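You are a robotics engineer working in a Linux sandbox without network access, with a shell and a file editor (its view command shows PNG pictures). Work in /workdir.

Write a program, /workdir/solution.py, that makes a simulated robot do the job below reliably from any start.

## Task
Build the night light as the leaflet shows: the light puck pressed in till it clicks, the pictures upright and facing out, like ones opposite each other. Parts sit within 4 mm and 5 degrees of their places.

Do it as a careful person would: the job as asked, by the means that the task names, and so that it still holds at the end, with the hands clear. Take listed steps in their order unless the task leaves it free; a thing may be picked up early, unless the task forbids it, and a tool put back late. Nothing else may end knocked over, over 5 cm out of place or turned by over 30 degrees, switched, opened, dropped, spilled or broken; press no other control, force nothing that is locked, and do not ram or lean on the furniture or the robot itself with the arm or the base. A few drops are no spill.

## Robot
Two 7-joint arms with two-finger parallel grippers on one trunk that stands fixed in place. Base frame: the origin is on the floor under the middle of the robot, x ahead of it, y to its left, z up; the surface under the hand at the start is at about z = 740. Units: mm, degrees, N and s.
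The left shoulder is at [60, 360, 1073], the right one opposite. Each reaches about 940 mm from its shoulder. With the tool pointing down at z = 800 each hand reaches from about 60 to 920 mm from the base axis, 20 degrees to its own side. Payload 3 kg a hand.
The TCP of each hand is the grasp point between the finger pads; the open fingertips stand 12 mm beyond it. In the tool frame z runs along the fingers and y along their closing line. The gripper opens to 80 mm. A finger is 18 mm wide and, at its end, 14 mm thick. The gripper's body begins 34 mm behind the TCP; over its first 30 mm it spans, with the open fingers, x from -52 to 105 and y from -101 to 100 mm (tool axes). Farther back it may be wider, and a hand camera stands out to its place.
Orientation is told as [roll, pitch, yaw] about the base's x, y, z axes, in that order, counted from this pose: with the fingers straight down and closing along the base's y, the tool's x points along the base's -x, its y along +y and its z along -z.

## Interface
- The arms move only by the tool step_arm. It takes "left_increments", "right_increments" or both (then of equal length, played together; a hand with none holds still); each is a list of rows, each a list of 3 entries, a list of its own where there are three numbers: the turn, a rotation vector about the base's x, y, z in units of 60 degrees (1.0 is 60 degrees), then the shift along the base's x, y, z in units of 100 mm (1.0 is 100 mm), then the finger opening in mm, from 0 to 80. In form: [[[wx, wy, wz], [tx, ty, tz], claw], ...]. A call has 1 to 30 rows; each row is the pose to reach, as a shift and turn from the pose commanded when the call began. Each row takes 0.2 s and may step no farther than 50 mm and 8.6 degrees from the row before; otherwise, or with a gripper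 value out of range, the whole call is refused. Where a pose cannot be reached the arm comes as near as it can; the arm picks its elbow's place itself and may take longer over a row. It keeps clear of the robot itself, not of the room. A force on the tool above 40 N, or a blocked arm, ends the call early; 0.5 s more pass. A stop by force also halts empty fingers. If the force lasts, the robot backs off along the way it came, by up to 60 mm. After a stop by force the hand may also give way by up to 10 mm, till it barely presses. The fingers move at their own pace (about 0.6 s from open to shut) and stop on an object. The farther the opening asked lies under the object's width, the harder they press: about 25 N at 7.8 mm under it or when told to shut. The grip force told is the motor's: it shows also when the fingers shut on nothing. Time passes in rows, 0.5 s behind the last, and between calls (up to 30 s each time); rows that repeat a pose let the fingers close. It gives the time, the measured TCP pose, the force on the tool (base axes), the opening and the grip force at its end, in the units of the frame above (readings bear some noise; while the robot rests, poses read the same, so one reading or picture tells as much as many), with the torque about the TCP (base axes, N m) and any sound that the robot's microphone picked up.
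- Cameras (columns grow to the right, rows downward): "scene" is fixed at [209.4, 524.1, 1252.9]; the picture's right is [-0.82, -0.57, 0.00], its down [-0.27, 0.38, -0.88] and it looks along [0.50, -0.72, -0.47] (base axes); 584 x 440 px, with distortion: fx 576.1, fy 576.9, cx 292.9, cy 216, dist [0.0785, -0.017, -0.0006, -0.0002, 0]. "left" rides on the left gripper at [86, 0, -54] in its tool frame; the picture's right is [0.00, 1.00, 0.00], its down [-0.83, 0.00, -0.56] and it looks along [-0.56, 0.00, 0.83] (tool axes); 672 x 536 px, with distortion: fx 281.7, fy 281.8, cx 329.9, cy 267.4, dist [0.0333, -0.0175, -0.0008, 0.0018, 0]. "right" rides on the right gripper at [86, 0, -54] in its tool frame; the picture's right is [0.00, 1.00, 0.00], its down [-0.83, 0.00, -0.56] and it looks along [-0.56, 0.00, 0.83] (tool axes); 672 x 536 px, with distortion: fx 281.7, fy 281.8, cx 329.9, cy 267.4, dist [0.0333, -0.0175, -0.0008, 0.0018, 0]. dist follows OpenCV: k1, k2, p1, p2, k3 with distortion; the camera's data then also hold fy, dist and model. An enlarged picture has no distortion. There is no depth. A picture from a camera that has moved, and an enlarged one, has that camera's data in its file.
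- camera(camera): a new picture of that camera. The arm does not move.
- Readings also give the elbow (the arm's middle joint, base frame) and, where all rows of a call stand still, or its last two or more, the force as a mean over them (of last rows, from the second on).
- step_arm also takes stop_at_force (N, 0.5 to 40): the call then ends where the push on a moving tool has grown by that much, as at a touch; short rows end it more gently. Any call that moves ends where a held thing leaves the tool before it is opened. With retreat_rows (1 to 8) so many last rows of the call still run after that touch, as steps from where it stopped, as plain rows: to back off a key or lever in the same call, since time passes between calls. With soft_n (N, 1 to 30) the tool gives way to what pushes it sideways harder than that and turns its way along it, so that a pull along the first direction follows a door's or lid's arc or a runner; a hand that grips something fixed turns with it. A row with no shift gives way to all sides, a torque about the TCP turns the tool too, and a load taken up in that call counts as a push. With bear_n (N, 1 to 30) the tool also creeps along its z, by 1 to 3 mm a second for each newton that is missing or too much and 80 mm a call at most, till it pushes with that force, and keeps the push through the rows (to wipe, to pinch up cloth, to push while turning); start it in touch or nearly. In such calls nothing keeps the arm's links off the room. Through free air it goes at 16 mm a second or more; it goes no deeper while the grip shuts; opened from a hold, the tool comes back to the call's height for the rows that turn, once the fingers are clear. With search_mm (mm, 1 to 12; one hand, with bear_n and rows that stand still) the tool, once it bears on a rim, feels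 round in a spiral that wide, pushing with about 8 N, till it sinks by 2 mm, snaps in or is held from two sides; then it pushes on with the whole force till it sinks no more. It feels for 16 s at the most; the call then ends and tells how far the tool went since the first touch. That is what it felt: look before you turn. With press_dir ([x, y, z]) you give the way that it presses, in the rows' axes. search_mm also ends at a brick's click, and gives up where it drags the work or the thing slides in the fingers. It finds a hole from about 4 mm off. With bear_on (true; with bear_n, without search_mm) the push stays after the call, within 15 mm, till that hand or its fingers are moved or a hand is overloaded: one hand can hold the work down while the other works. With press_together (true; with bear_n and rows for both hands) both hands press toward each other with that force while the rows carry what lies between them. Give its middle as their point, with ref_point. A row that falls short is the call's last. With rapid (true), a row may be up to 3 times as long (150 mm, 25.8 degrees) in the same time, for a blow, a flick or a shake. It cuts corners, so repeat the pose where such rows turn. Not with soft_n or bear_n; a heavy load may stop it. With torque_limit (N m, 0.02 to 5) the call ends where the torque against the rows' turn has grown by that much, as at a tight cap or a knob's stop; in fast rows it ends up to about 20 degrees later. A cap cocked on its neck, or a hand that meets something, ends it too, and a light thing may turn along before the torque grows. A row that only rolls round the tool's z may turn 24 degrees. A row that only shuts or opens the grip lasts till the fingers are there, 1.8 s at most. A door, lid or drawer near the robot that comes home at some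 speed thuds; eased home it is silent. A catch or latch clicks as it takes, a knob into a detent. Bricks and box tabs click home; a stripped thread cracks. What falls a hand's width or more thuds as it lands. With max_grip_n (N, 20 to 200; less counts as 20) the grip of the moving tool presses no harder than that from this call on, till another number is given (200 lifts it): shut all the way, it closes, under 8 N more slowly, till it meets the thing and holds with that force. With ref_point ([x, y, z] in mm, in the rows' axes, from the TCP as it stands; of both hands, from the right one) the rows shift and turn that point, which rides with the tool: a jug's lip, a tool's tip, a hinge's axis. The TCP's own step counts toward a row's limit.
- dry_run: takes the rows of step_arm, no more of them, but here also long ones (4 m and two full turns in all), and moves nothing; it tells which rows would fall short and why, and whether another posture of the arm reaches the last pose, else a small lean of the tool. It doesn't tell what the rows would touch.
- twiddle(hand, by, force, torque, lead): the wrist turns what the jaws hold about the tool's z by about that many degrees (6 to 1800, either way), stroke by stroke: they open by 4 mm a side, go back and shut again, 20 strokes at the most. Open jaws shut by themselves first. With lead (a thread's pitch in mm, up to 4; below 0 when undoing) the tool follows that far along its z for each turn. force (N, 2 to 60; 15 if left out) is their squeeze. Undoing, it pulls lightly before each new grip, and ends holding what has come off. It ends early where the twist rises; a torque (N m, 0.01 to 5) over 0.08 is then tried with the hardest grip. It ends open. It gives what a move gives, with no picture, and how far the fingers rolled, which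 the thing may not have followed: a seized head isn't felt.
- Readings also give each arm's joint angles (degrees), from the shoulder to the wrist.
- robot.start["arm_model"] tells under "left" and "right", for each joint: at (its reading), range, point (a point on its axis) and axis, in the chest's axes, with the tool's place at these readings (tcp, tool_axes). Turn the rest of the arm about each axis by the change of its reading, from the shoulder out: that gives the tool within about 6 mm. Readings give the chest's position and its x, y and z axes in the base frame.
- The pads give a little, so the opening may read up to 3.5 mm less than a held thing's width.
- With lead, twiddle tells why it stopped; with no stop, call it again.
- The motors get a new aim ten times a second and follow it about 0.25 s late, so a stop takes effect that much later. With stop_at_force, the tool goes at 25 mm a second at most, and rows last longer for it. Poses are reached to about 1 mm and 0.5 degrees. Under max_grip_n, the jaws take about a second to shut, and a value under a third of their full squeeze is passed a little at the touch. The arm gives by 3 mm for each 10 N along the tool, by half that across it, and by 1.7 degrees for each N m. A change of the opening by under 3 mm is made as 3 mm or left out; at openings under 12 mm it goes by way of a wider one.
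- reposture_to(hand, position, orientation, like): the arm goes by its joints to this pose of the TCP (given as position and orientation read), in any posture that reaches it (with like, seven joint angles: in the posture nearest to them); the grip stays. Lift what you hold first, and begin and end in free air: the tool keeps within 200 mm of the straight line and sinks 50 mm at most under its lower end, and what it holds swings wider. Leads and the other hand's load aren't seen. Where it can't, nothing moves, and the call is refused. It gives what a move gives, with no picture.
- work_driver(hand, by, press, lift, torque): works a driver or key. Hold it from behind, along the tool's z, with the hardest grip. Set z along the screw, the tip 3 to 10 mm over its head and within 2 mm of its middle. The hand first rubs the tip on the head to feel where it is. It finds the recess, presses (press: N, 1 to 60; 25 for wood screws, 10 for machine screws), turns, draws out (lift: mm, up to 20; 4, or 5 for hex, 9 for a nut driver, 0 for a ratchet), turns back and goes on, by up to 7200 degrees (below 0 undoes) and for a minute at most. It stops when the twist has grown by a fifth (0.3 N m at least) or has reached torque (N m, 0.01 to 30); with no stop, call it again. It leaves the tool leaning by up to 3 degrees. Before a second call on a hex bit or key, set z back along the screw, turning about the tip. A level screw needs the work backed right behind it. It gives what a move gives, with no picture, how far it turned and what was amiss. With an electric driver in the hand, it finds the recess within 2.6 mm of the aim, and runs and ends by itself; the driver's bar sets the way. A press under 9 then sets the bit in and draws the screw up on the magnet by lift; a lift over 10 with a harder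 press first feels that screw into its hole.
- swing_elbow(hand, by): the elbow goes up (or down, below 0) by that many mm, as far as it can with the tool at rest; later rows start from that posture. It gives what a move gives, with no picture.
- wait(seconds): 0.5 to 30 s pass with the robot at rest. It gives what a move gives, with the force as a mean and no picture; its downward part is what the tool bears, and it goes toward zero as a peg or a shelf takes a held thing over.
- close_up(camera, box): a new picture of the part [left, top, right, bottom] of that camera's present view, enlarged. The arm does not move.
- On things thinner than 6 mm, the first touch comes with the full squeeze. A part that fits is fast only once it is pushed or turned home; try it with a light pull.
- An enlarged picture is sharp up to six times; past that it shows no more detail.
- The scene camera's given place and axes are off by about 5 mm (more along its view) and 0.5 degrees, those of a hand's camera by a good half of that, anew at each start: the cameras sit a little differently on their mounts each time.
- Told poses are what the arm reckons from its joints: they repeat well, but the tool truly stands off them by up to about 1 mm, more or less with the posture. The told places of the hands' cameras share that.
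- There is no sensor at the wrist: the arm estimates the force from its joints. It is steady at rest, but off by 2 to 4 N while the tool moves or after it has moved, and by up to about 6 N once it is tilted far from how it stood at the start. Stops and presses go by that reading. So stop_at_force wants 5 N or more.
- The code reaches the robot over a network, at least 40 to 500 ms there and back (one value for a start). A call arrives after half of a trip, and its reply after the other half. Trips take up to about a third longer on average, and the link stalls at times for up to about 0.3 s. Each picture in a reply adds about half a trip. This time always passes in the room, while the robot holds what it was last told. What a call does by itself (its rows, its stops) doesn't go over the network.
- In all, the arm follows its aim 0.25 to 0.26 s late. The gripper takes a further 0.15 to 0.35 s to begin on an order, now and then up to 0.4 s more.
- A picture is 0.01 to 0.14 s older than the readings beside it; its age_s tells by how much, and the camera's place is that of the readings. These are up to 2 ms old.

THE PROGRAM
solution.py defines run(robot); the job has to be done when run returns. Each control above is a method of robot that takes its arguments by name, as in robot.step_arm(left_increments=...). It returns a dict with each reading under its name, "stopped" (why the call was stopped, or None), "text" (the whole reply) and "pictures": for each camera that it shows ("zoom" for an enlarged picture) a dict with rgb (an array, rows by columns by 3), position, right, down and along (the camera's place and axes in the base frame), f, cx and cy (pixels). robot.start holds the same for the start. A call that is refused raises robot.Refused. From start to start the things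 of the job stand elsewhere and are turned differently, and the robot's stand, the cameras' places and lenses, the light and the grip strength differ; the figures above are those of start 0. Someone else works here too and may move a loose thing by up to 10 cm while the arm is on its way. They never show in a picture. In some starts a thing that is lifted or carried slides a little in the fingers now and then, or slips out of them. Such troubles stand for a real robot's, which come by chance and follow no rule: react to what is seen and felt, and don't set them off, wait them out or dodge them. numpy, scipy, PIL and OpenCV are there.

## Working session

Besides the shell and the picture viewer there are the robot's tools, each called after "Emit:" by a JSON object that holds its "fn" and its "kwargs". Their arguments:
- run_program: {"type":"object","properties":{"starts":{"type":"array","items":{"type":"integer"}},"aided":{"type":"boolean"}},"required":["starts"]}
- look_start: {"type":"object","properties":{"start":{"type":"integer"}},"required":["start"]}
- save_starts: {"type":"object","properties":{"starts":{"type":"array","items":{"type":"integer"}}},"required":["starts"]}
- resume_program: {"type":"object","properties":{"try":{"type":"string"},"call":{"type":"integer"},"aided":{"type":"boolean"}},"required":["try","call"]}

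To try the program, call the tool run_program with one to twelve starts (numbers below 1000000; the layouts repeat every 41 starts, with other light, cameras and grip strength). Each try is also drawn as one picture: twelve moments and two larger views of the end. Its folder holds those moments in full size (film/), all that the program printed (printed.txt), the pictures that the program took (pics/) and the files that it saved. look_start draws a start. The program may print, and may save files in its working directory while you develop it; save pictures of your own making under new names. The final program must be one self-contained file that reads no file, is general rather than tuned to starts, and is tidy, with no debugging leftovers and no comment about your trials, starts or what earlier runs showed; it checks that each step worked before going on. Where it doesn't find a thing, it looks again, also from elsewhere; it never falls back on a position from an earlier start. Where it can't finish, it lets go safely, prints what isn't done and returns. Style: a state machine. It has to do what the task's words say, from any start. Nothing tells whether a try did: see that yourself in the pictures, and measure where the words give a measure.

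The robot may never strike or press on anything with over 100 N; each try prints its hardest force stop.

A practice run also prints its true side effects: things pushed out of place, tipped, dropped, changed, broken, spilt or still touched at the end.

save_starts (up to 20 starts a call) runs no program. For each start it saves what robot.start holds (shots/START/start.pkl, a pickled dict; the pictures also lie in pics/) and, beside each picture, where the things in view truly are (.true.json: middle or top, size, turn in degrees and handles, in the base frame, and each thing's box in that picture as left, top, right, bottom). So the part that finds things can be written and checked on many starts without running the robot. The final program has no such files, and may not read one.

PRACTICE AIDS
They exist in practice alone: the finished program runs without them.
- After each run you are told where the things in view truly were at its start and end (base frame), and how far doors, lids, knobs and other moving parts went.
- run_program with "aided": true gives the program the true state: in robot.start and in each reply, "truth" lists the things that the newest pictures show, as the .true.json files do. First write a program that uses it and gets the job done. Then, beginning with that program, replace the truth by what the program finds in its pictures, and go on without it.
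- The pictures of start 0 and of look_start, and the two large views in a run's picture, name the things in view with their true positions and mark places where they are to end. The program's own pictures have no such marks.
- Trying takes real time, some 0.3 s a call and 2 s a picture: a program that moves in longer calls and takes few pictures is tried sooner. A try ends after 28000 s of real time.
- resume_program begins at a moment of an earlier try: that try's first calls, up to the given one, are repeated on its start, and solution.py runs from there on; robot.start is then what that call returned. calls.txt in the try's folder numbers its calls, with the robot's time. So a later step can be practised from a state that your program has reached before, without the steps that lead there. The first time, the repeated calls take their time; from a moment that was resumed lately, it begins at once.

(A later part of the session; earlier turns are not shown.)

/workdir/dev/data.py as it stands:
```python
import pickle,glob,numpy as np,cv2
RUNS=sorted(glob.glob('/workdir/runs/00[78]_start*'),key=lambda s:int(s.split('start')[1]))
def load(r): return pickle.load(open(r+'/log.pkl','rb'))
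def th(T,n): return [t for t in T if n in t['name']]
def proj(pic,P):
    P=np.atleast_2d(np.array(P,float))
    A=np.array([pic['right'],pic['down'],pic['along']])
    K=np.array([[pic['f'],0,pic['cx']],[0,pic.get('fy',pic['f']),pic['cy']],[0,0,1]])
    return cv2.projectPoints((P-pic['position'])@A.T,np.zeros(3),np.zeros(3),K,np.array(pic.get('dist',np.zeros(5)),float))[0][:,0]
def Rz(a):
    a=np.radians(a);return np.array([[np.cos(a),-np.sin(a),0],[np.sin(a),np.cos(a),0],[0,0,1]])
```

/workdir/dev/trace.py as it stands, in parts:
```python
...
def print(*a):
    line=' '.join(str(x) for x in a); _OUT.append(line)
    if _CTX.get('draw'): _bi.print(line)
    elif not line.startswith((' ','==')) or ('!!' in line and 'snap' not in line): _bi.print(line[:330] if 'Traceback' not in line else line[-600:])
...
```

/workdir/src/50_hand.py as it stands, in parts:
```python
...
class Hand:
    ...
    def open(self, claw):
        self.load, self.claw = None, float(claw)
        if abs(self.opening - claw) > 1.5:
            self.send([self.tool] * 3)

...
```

```bash
cd /workdir && for d in runs/011_start* runs/010_start6; do echo "#### $d"; sed -n '/== insert puck/,/== check puck/p' $d/trace.txt | cut -c1-150; done
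```

```text
#### runs/011_start0
== insert puck [51] cpu 9
    [52] l [640.3 -71.9 788.8] [  0.1 -25.9 -25.9] F [-0.3 -0.3  1.1] o 12.7 24.8 {'stop_at_force': 8}   q [ 43  48  -7 102  -6   6  19]
    [53] l [640.7 -72.2 788.8] [  0.1 -25.9 -25.9] F [-0.5 -0.3  0.7] o 12.7 25.2 {'stop_at_force': 8} stopped in row 6 (left hand): the force on the 
    [54] l [640.7 -72.3 788.8] [  0.1 -25.9 -25.9] F [-0.5 -0.2  0.2] o 20.8 0.0    q [ 43  48  -7 102  -6   6  19]
   short 1.3423092393403522
== press puck [54] cpu 9
    [55] l [640.4 -72.2 796.3] [  0.1 -25.9 -25.9] F [-0.6 -0.6 -1.2] o 20.8 0.1    q [ 43  47  -7 102  -6   6  19]
    [56] l [640.5 -71.1 791.7] [ -0.2   0.2 -25.9] F [-0.4  0.2 -1.1] o 20.8 0.1    q [35 52  2 81 -2 47 11]
    [57] l [642.7 -72.7 785.1] [ -0.3  -0.1 -26. ] F [-5.   2.8 15.9] o 20.8 0.3 {'stop_at_force': 30}   q [35 53  2 80 -2 46 11]
== check puck [57] cpu 9
#### runs/011_start1
== insert puck [46] cpu 8
    [47] l [690.8   1.7 787.2] [  0.4   1.4 -19.7] F [-0.8  0.1  1.9] o 12.9 40.6 {'stop_at_force': 8}   q [26 54  4 79 -5 49 12]
    [48] l [691.1   1.4 787.2] [  0.6   1.7 -19.6] F [ 0.6 -0.8  0.7] o 12.9 40.5 {'stop_at_force': 8} stopped in row 6 (left hand): the force on the 
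    [49] l [689.5   2.2 786.2] [  0.6   1.7 -19.6] F [-0.3 -2.1  1.8] o 20.7 0.1    q [26 54  4 79 -5 50 13]
   short 1.5428814594143887
== press puck [49] cpu 8
    [50] l [690.    2.2 794.5] [  0.6   1.7 -19.6] F [ 1.5 -2.6 -1. ] o 20.7 0.0    q [26 53  4 79 -5 50 13]
    [51] l [690.2   2.4 791.4] [ -0.1   0.2 -19.7] F [ 0.7 -1.6  0.6] o 20.7 0.0    q [26 52  5 81 -5 47 12]
    [52] l [692.4   0.3 785.2] [ -0.1   0.  -19.7] F [-5.1  1.4 17.2] o 20.7 0.0 {'stop_at_force': 30}   q [26 54  4 80 -5 47 12]
== check puck [52] cpu 8
#### runs/011_start2
== insert puck [42] cpu 8
    [43] l [618.2  21.1 786.9] [ -0.1   1.  -13.1] F [-0.6  1.9  3.1] o 12.6 42.3 {'stop_at_force': 8}   q [ 24  42   8 101  -8  38  23]
    [44] l [618.1  21.1 786.9] [ -0.2   0.7 -13.1] F [-1.   0.7  0.5] o 12.6 41.5 {'stop_at_force': 8} stopped in row 7 (left hand): the force on the 
    [45] l [618.2  21.1 785.9] [  0.3   1.3 -13.1] F [ 0.9  1.  -1. ] o 20.6 0.0    q [ 24  42   8 101  -8  38  23]
   short 1.3124537301804367
== press puck [45] cpu 8
    [46] l [617.8  21.2 793.8] [  0.3   1.2 -13.1] F [-0.5 -0.1 -2.3] o 20.6 0.2    q [ 24  41   8 101  -8  39  23]
    [47] l [618.8  22.4 791.9] [ -0.2   0.2 -13.1] F [-0.4 -1.1 -1.3] o 20.6 0.2    q [ 24  41   8 102  -8  37  23]
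    [48] l [618.4  21.2 792.2] [ -0.2  -0.3 -13.1] F [ 0.8  1.1 -1.1] o 20.6 0.0    q [ 24  41   8 102  -8  37  23]
  !![49] l [619.3  20.6 784.4] [  0.1   0.  -12.8] F [-0.4  0.   0.4] o 20.6 0.1 {'stop_at_force': 30} stopped in row 18 (left hand): the force on the
== check puck [49] cpu 8
#### runs/011_start3
== insert puck [48] cpu 8
    [49] l [682.8  25.4 788.7] [  0.2   2.1 -32.6] F [-3.   1.9  3.5] o 12.8 37.2 {'stop_at_force': 8}   q [ 20  51  10  84 -11  48   2]
    [50] l [683.2  25.  788.8] [ -0.2   2.4 -32.6] F [-2.4  1.9  1.2] o 12.8 37.0 {'stop_at_force': 8} stopped in row 6 (left hand): the force on the 
    [51] l [682.3  25.5 787.9] [ -0.2   2.4 -32.6] F [-0.7  0.3  0.8] o 20.8 0.1    q [ 20  51  10  84 -11  48   2]
   short 1.8974961089674025
== press puck [51] cpu 8
    [52] l [682.1  25.6 796.1] [ -0.2   2.4 -32.6] F [-0.9 -0.3 -2.1] o 20.8 0.0    q [ 20  50  10  84 -11  49   1]
    [53] l [682.1  26.  792.6] [  0.2   0.1 -32.6] F [-1.7  0.6  0.1] o 20.8 0.1    q [ 20  50  10  87 -11  45   2]
  !![54] l [682.9  25.4 784.8] [  0.    0.  -32.7] F [-5.7  3.9 18.7] o 20.8 0.0 {'stop_at_force': 30}  snap q [ 20  51  10  86 -11  44   2]
== check puck [54] cpu 8
#### runs/011_start4
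== insert puck [48] cpu 9
    [49] l [697.6  -6.  787.2] [ -0.4   1.7 -12.9] F [-0.7  0.2  3.7] o 13.1 29.2 {'stop_at_force': 8}   q [27 56  4 75 -4 51 18]
    [50] l [697.6  -6.1 787.2] [ -0.2   1.5 -12.8] F [-2.   1.   2.4] o 13.1 28.7 {'stop_at_force': 8} stopped in row 7 (left hand): the force on the 
    [51] l [697.4  -6.1 786.3] [  0.    2.  -12.8] F [-1.1  0.5  1.5] o 20.0 0.1    q [27 56  4 74 -4 52 19]
   short 1.6033198955348098
== press puck [51] cpu 9
    [52] l [697.3  -5.8 794.7] [  0.    2.  -12.8] F [-0.2 -0.9  1. ] o 20.0 0.1    q [27 55  4 75 -4 52 19]
    [53] l [695.2  -6.2 792. ] [ -0.1  -0.1 -12.9] F [0.5 0.9 0.1] o 20.0 0.1    q [27 54  4 78 -4 48 19]
    [54] l [696.9  -6.  785.5] [ -0.1  -0.3 -12.9] F [-5.6  2.2 17.9] o 20.0 0.0 {'stop_at_force': 30}   q [27 55  4 77 -4 48 19]
== check puck [54] cpu 9
#### runs/011_start5
== insert puck [28] cpu 7
    [29] l [687.5  -0.4 788.9] [ -0.1   1.6 -19.9] F [-1.5 -0.5  3.2] o 12.7 35.7 {'stop_at_force': 8}   q [24 54  8 79 -8 49 14]
    [30] l [687.3  -0.7 789. ] [ -0.1   1.8 -19.9] F [-0.9 -0.9  1.7] o 12.7 35.7 {'stop_at_force': 8} stopped in row 6 (left hand): the force on the 
    [31] l [686.8   0.2 788.2] [  0.3   2.1 -19.9] F [-0.7 -0.9 -0.2] o 20.8 0.0    q [24 54  8 79 -8 50 14]
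   short 1.9062213746171892
== press puck [31] cpu 7
    [32] l [686.4   0.2 796.1] [  0.3   2.1 -19.9] F [-0.6  0.2 -0.8] o 20.8 0.1    q [24 53  8 79 -8 51 14]
    [33] l [686.7  -0.3 792.1] [ -0.2   0.  -19.9] F [-0.8  0.4  0.4] o 20.8 0.0    q [24 52  8 82 -8 47 14]
    [34] l [687.6  -1.2 785.6] [ -0.2  -0.3 -19.9] F [-4.4  2.2 17. ] o 20.8 0.1 {'stop_at_force': 30}   q [24 53  8 81 -8 46 14]
== check puck [34] cpu 7
#### runs/011_start7
== insert puck [45] cpu 8
    [46] l [683.1 -18.7 787.3] [  0.1   1.7 -19.2] F [-0.6  1.2  5. ] o 13.0 30.0 {'stop_at_force': 8}   q [26 55  6 77 -6 50 15]
    [47] l [683.6 -19.2 787.4] [  0.2   1.5 -19.2] F [-0.3  1.5  2.4] o 12.9 29.8 {'stop_at_force': 8} stopped in row 7 (left hand): the force on the 
    [48] l [683.5 -18.9 786.5] [ -0.3   1.7 -19.2] F [0.5 1.3 0.7] o 20.9 0.1    q [26 55  7 77 -6 50 15]
   short 1.5263682407621673
== press puck [48] cpu 8
    [49] l [683.  -18.7 794.8] [ -0.3   1.7 -19.2] F [ 0.2  0.4 -0.7] o 20.9 0.0    q [26 54  7 77 -6 51 15]
    [50] l [682.1 -18.8 792.3] [  0.3  -0.2 -19.2] F [ 0.6 -0.1  0.4] o 20.9 0.1    q [27 53  6 80 -7 48 16]
  !![51] l [684.  -18.8 784.7] [ -0.1  -0.2 -19.1] F [-5.1  2.7 18.9] o 21.0 0.1 {'stop_at_force': 30}  snap q [26 54  6 79 -7 47 16]
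== check puck [51] cpu 8
#### runs/011_start8
== insert puck [48] cpu 9
    [49] l [678.8 -32.2 787.1] [  0.    2.2 -16.5] F [-1.1  4.1  6.7] o 13.0 33.8 {'stop_at_force': 8}   q [27 56  7 75 -6 52 19]
    [50] l [678.8 -32.3 786.6] [ -0.1   2.  -16.5] F [-1.   3.8 14.4] o 13.0 33.8 {'stop_at_force': 8}   q [27 56  7 75 -6 51 19]
    [51] l [678.5 -32.1 787. ] [ -0.1   2.  -16.5] F [0.3 2.5 2.2] o 20.0 0.1    q [27 56  7 76 -6 51 19]
   short 2.203754842142075
== press puck [51] cpu 9
    [52] l [677.7 -31.9 787.1] [  0.4   2.3 -16.5] F [0.  3.7 2. ] o 20.0 0.0    q [28 56  6 75 -6 52 19]
    [53] l [676.7 -32.1 793. ] [ -0.2   0.3 -16.6] F [-1.   0.9  1.1] o 20.0 0.0    q [28 54  6 78 -7 48 19]
    [54] l [678.3 -31.8 793.3] [  0.1  -0.1 -16.6] F [-1.7  1.3 -0.6] o 20.0 0.1    q [28 54  6 78 -7 48 19]
    [55] l [677.3 -32.1 793.1] [  0.1  -0.1 -16.6] F [-0.9  3.2 -0.3] o 20.0 0.0    q [28 54  6 79 -7 48 19]
    [56] l [679.  -32.7 786.2] [ -0.2  -0.2 -16.6] F [-6.9  5.8 19. ] o 20.0 0.3 {'stop_at_force': 30}   q [28 55  6 78 -7 48 19]
== check puck [56] cpu 9
#### runs/010_start6sed: can't read runs/010_start6/trace.txt: No such file or directory
```

```bash
cd /workdir && cat dev/show.py dev/replay.py dev/lib.py; python3 - <<'E'
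import pickle,glob
for d in sorted(glob.glob('runs/011_start*')):
    st,log=pickle.load(open(d+'/log.pkl','rb'))
    t=[r['truth'] for n,k,r in log if r.get('truth')]
    print(d)
    last=None
    for i,(n,k,r) in enumerate(log):
        if r.get('truth'):
            for x in r['truth']:
                if 'puck' in x.get('name','') and 25<i<70:
                    s=str({a:b for a,b in x.items() if a in('middle','top','name')})
                    if s!=last: print('  ',i+1,s); last=s
E
```

```text
import sys,pickle
st,log=pickle.load(open(sys.argv[1]+'/log.pkl','rb'))
for n in sys.argv[2:]: print(n,log[int(n)-1][0],log[int(n)-1][2]['text'][:900].replace('\n',' | '),'\n')
"""replay.py RUN [draw]: runs the try's own solution.py (or the present one with 'new') on its recorded replies."""
import sys,pickle,glob,os,cv2,numpy as np,shutil
run=sys.argv[1].rstrip('/')
st,log=pickle.load(open(run+'/log.pkl','rb'))
files=sorted((f for f in glob.glob(run+'/pics/*.png') if '/000_' not in f),key=lambda f:int(f.split('/')[-1].split('_')[0]))
def rgb(n,k): return cv2.imread(files.pop(0) if n else f'{run}/pics/000_{k}.png')[...,::-1].copy()
for k,p in st['pictures'].items(): p['rgb']=rgb(0,k)
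class End(BaseException): pass
class R:
    start=st;n=0
    class Refused(Exception): pass
    def __getattr__(s,name):
        def call(**kw):
            if s.n>=len(log) or log[s.n][0]!=name: print('DIVERGED at',s.n+1,name); raise End
            r=dict(log[s.n][2]); s.n+=1
            r['pictures']={k:dict(p,rgb=rgb(s.n,k)) for k,p in r['pictures'].items()}
            return r
        return call
src='/workdir/solution.py' if 'new' in sys.argv else run+'/solution.py'
import types
m=types.ModuleType('sol');sys.modules['sol']=m;exec(compile(open(src).read(),src,'exec'),m.__dict__)
shutil.rmtree('/workdir/pics/fits',ignore_errors=True);os.makedirs('/workdir/pics/fits');m._CTX['draw']='/workdir/pics/fits'
try: m.run(R())
except End: pass
import glob
for _f in sorted(glob.glob('/workdir/src/[1-4]*.py')): exec(compile(open(_f).read(),_f,'exec'))
from data import RUNS,load,th
np.set_printoptions(precision=2,suppress=True,linewidth=200)
def tp(t,dz=0,yoff=90):
    c=t['centre'];return upright([c[0],c[1],t['foot_top_z'][0]+dz],t['yaw']+yoff)
def toolof(e):
    T=np.eye(4);T[:3,:3]=e['R'];T[:3,3]=e['p'];return T
def draw(view,items,scale=1):
    im=np.clip(view.rgb*150,0,255).astype(np.uint8)
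    im=cv2.resize(im,None,fx=scale,fy=scale,interpolation=cv2.INTER_CUBIC)
    for shape,frame in items:
        e=Edges(view,shape,frame,1)
        if e.count:
            for p in e.pixels: 
                q=np.rint((p+.5)*scale-.5).astype(int); im[q[1],q[0]]=(255,0,0);im[q[1],min(q[0]+1,im.shape[1]-1)]=(0,255,0)
    return im
def sheet(ims,name,cols=3):
    h=max(i.shape[0] for i in ims);w=max(i.shape[1] for i in ims)
    W=np.zeros((h*((len(ims)+cols-1)//cols),w*cols,3),np.uint8)
    for k,i in enumerate(ims): W[h*(k//cols):h*(k//cols)+i.shape[0],w*(k%cols):w*(k%cols)+i.shape[1]]=i
    cv2.imwrite('/workdir/pics/'+name,W[...,::-1])
def white_of(pic):
    rgb=pic['rgb'][60:330:3,::3].reshape(-1,3).astype(float)+1
    c=np.log(rgb[:,[0,2]]/rgb[:,1:2]); ok=(rgb.mean(1)>50)&(rgb.max(1)<230)
    m=np.array([0,-.06])
    for w in (.15,.08,.05,.04): k=ok&(np.linalg.norm(c-m,axis=1)<w); m=np.median(c[k],0)
    return np.median(rgb[k,1])*np.exp([m[0],0,m[1]])
runs/011_start0
   27 {'name': 'light puck'}
runs/011_start1
   27 {'name': 'light puck'}
runs/011_start2
   27 {'name': 'light puck'}
runs/011_start3
   27 {'name': 'light puck'}
runs/011_start4
   27 {'name': 'light puck'}
runs/011_start5
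   27 {'name': 'light puck'}
runs/011_start7
   27 {'name': 'light puck'}
runs/011_start8
   27 {'name': 'light puck'}
```

```bash
cd /workdir && python3 - <<'E'
import pickle,glob
for d in sorted(glob.glob('runs/011_start*')):
    st,log=pickle.load(open(d+'/log.pkl','rb'))
    t=[(i+1,r['truth']) for i,(n,k,r) in enumerate(log) if r.get('truth')]
    if d.endswith('start0'):
        for x in t[-1][1]: print(x)
        print([i for i,_ in t][:40])
    print(d,[(i,x['foot_top_z']) for i,tt in t for x in tt if 'puck' in x['name'] and 20<i<64][-8:])
E
cat truth.txt | head -40; ls shots | head -30
```

```text
{'name': 'lamp base', 'centre': [642.0, -73.0, 750.0], 'size': [112.0, 112.0, 20.0], 'yaw': -160.0, 'tilt': 0, 'foot_top_z': [740.0, 760.0]}
{'name': 'yellow diffuser', 'centre': [642.0, -72.0, 801.0], 'size': [30.0, 30.0, 56.0], 'yaw': -38.0, 'tilt': 0, 'foot_top_z': [773.0, 829.0]}
{'name': 'lamp post', 'centre': [586.0, -47.0, 796.0], 'size': [16.0, 16.0, 98.0], 'yaw': -71.0, 'tilt': 0, 'foot_top_z': [747.0, 845.0]}
{'name': 'lamp post', 'centre': [616.0, -129.0, 796.0], 'size': [16.0, 16.0, 98.0], 'yaw': 21.0, 'tilt': 0, 'foot_top_z': [747.0, 845.0]}
{'name': 'lamp post', 'centre': [669.0, -17.0, 796.0], 'size': [16.0, 16.0, 98.0], 'yaw': 21.0, 'tilt': 0, 'foot_top_z': [747.0, 845.0]}
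{'name': 'lamp post', 'centre': [698.0, -99.0, 796.0], 'size': [16.0, 16.0, 98.0], 'yaw': 20.0, 'tilt': 0, 'foot_top_z': [747.0, 845.0]}
{'name': 'whale panel', 'centre': [627.0, -32.0, 801.0], 'size': [78.0, 3.0, 83.0], 'yaw': -161.0, 'tilt': 0, 'foot_top_z': [760.0, 843.0]}
{'name': 'jellyfish panel', 'centre': [601.0, -88.0, 801.0], 'size': [78.0, 3.0, 83.0], 'yaw': -70.0, 'tilt': 0, 'foot_top_z': [760.0, 843.0]}
{'name': 'jellyfish panel', 'centre': [684.0, -57.0, 801.0], 'size': [78.0, 3.0, 83.0], 'yaw': 110.0, 'tilt': 0, 'foot_top_z': [760.0, 843.0]}
{'name': 'whale panel', 'centre': [658.0, -114.0, 801.0], 'size': [78.0, 3.0, 83.0], 'yaw': 21.0, 'tilt': 0, 'foot_top_z': [760.0, 843.0]}
{'name': 'lamp roof', 'centre': [642.0, -72.0, 863.0], 'size': [113.0, 113.0, 49.0], 'yaw': -160.0, 'tilt': 0, 'foot_top_z': [838.0, 887.0]}
{'name': 'light puck', 'centre': [642.0, -73.0, 772.0], 'size': [40.0, 40.0, 34.0], 'yaw': -19.0, 'tilt': 0, 'foot_top_z': [755.0, 789.0]}
{'name': 'green lamp tray', 'centre': [640.0, -301.0, 751.0], 'size': [240.0, 200.0, 22.0], 'yaw': -106.0, 'tilt': 0, 'foot_top_z': [740.0, 762.0]}
{'name': 'beige lamp tray', 'centre': [630.0, 190.0, 749.0], 'size': [190.0, 200.0, 18.0], 'yaw': -99.0, 'tilt': 0, 'foot_top_z': [740.0, 758.0]}
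[1, 2, 3, 4, 5, 6, 7, 8, 9, 10, 11, 12, 13, 14, 15, 16, 17, 18, 19, 20, 21, 22, 23, 24, 25, 26, 27, 28, 29, 30, 31, 32, 33, 34, 35, 36, 37, 38, 39, 40]
runs/011_start0 [(56, [755.0, 789.0]), (57, [755.0, 789.0]), (58, [755.0, 789.0]), (59, [755.0, 789.0]), (60, [755.0, 789.0]), (61, [755.0, 789.0]), (62, [755.0, 789.0]), (63, [755.0, 789.0])]
runs/011_start1 [(56, [755.0, 789.0]), (57, [755.0, 789.0]), (58, [755.0, 789.0]), (59, [755.0, 789.0]), (60, [755.0, 789.0]), (61, [755.0, 789.0]), (62, [755.0, 789.0]), (63, [755.0, 789.0])]
runs/011_start2 [(56, [754.0, 788.0]), (57, [754.0, 788.0]), (58, [754.0, 788.0]), (59, [754.0, 788.0]), (60, [754.0, 788.0]), (61, [754.0, 788.0]), (62, [754.0, 788.0]), (63, [754.0, 788.0])]
runs/011_start3 [(56, [754.0, 788.0]), (57, [754.0, 788.0]), (58, [754.0, 788.0]), (59, [754.0, 788.0]), (60, [754.0, 788.0]), (61, [754.0, 788.0]), (62, [754.0, 788.0]), (63, [754.0, 788.0])]
runs/011_start4 [(56, [755.0, 789.0]), (57, [755.0, 789.0]), (58, [755.0, 789.0]), (59, [755.0, 789.0]), (60, [755.0, 789.0]), (61, [755.0, 789.0]), (62, [755.0, 789.0]), (63, [755.0, 789.0])]
runs/011_start5 [(56, [755.0, 789.0]), (57, [755.0, 789.0]), (58, [755.0, 789.0]), (59, [755.0, 789.0]), (60, [755.0, 789.0]), (61, [755.0, 789.0]), (62, [755.0, 789.0]), (63, [755.0, 789.0])]
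runs/011_start7 [(56, [754.0, 788.0]), (57, [754.0, 788.0]), (58, [754.0, 788.0]), (59, [754.0, 788.0]), (60, [754.0, 788.0]), (61, [754.0, 788.0]), (62, [754.0, 788.0]), (63, [754.0, 788.0])]
runs/011_start8 [(56, [755.0, 789.0]), (57, [755.0, 789.0]), (58, [755.0, 789.0]), (59, [755.0, 789.0]), (60, [755.0, 789.0]), (61, [755.0, 789.0]), (62, [755.0, 789.0]), (63, [755.0, 789.0])]
0 [590.9, 145.4, 1056.2] [499.9, -226.4, 1045.9] [0.0, 0.0, 0.0] [0.0, 0.0, 0.1] {'scene': ((440, 584, 3), 576.1), 'right': ((536, 672, 3), 281.7), 'left': ((536, 672, 3), 281.7)}
     beige lamp tray [630.0, 190.0, 749.0] [190.0, 200.0, 18.0] -99.0 0
     green lamp tray [640.0, -301.0, 751.0] [240.0, 200.0, 22.0] -106.0 0
     jellyfish panel [592.0, -219.0, 785.0] [78.0, 3.0, 83.0] -106.0 0
     jellyfish panel [680.0, -244.0, 785.0] [78.0, 3.0, 83.0] -106.0 0
     lamp base [661.0, -70.0, 750.0] [112.0, 112.0, 20.0] -162.0 0
     lamp post [674.0, 117.0, 794.0] [16.0, 16.0, 98.0] -99.0 0
     lamp post [681.0, 160.0, 794.0] [16.0, 16.0, 98.0] -99.0 0
     lamp post [688.0, 204.0, 794.0] [16.0, 16.0, 98.0] -99.0 0
     lamp post [695.0, 247.0, 794.0] [16.0, 16.0, 98.0] -99.0 0
     lamp roof [626.0, -351.0, 768.0] [113.0, 113.0, 49.0] -106.0 0
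     light puck [644.0, 202.0, 761.0] [40.0, 40.0, 34.0] -10.0 0
     whale panel [636.0, -232.0, 785.0] [78.0, 3.0, 83.0] -106.0 0
     whale panel [725.0, -257.0, 785.0] [78.0, 3.0, 83.0] -106.0 0
     yellow diffuser [629.0, 130.0, 772.0] [30.0, 30.0, 56.0] -28.0 0
1 [625.5, 210.8, 986.4] [503.6, -215.9, 1042.1] [0.0, 0.0, 0.1] [0.0, 0.0, 0.0] {'scene': ((440, 584, 3), 550.2), 'right': ((536, 672, 3), 281.7), 'left': ((536, 672, 3), 281.7)}
     beige lamp tray [722.0, 230.0, 749.0] [190.0, 200.0, 18.0] -93.0 0
     green lamp tray [749.0, -264.0, 751.0] [240.0, 200.0, 22.0] -97.0 0
     jellyfish panel [689.0, -190.0, 785.0] [78.0, 3.0, 83.0] -97.0 0
     jellyfish panel [780.0, -201.0, 785.0] [78.0, 3.0, 83.0] -97.0 0
     lamp base [741.0, -25.0, 750.0] [112.0, 112.0, 20.0] -140.0 0
     lamp post [774.0, 162.0, 794.0] [16.0, 16.0, 98.0] -93.0 0
     lamp post [776.0, 206.0, 794.0] [16.0, 16.0, 98.0] -93.0 0
     lamp post [778.0, 249.0, 794.0] [16.0, 16.0, 98.0] -93.0 0
     lamp post [780.0, 293.0, 794.0] [16.0, 16.0, 98.0] -93.0 0
     lamp roof [743.0, -316.0, 768.0] [113.0, 113.0, 49.0] -97.0 0
     light puck [684.0, 272.0, 761.0] [40.0, 40.0, 34.0] -93.0 0
     whale panel [735.0, -196.0, 785.0] [78.0, 3.0, 83.0] -97.0 0
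     whale panel [826.0, -207.0, 785.0] [78.0, 3.0, 83.0] -97.0 0
     yellow diffuser [678.0, 180.0, 772.0] [30.0, 30.0, 56.0] 11.0 0
2 [632.9, 244.4, 1026.0] [470.8, -208.4, 992.7] [0.0, 0.0, 0.0] [0.0, 0.1, 0.1] {'scene': ((440, 584, 3), 591.6), 'right': ((536, 672, 3), 281.7), 'left': ((536, 672, 3), 281.7)}
     beige lamp tray [639.0, 228.0, 749.0] [190.0, 200.0, 18.0] -86.0 0
     green lamp tray [631.0, -215.0, 751.0] [240.0, 200.0, 22.0] -90.0 0
     jellyfish panel [562.0, -149.0, 785.0] [78.0, 3.0, 83.0] -90.0 0
     jellyfish panel [654.0, -149.0, 785.0] [78.0, 3.0, 83.0] -90.0 0
     lamp base [621.0, 22.0, 750.0] [112.0, 112.0, 20.0] 173.0 0
     lamp post [689.0, 298.0, 794.0] [16.0, 16.0, 98.0] -86.0 0
     lamp post [692.0, 254.0, 794.0] [16.0, 16.0, 98.0] -86.0 0
     lamp post [695.0, 210.0, 794.0] [16.0, 16.0, 98.0] -86.0 0
     lamp post [699.0, 166.0, 794.0] [16.0, 16.0, 98.0] -86.0 0
0
1
10
11
12
13
14
15
16
17
18
19
2
3
4
5
6
7
8
9
```

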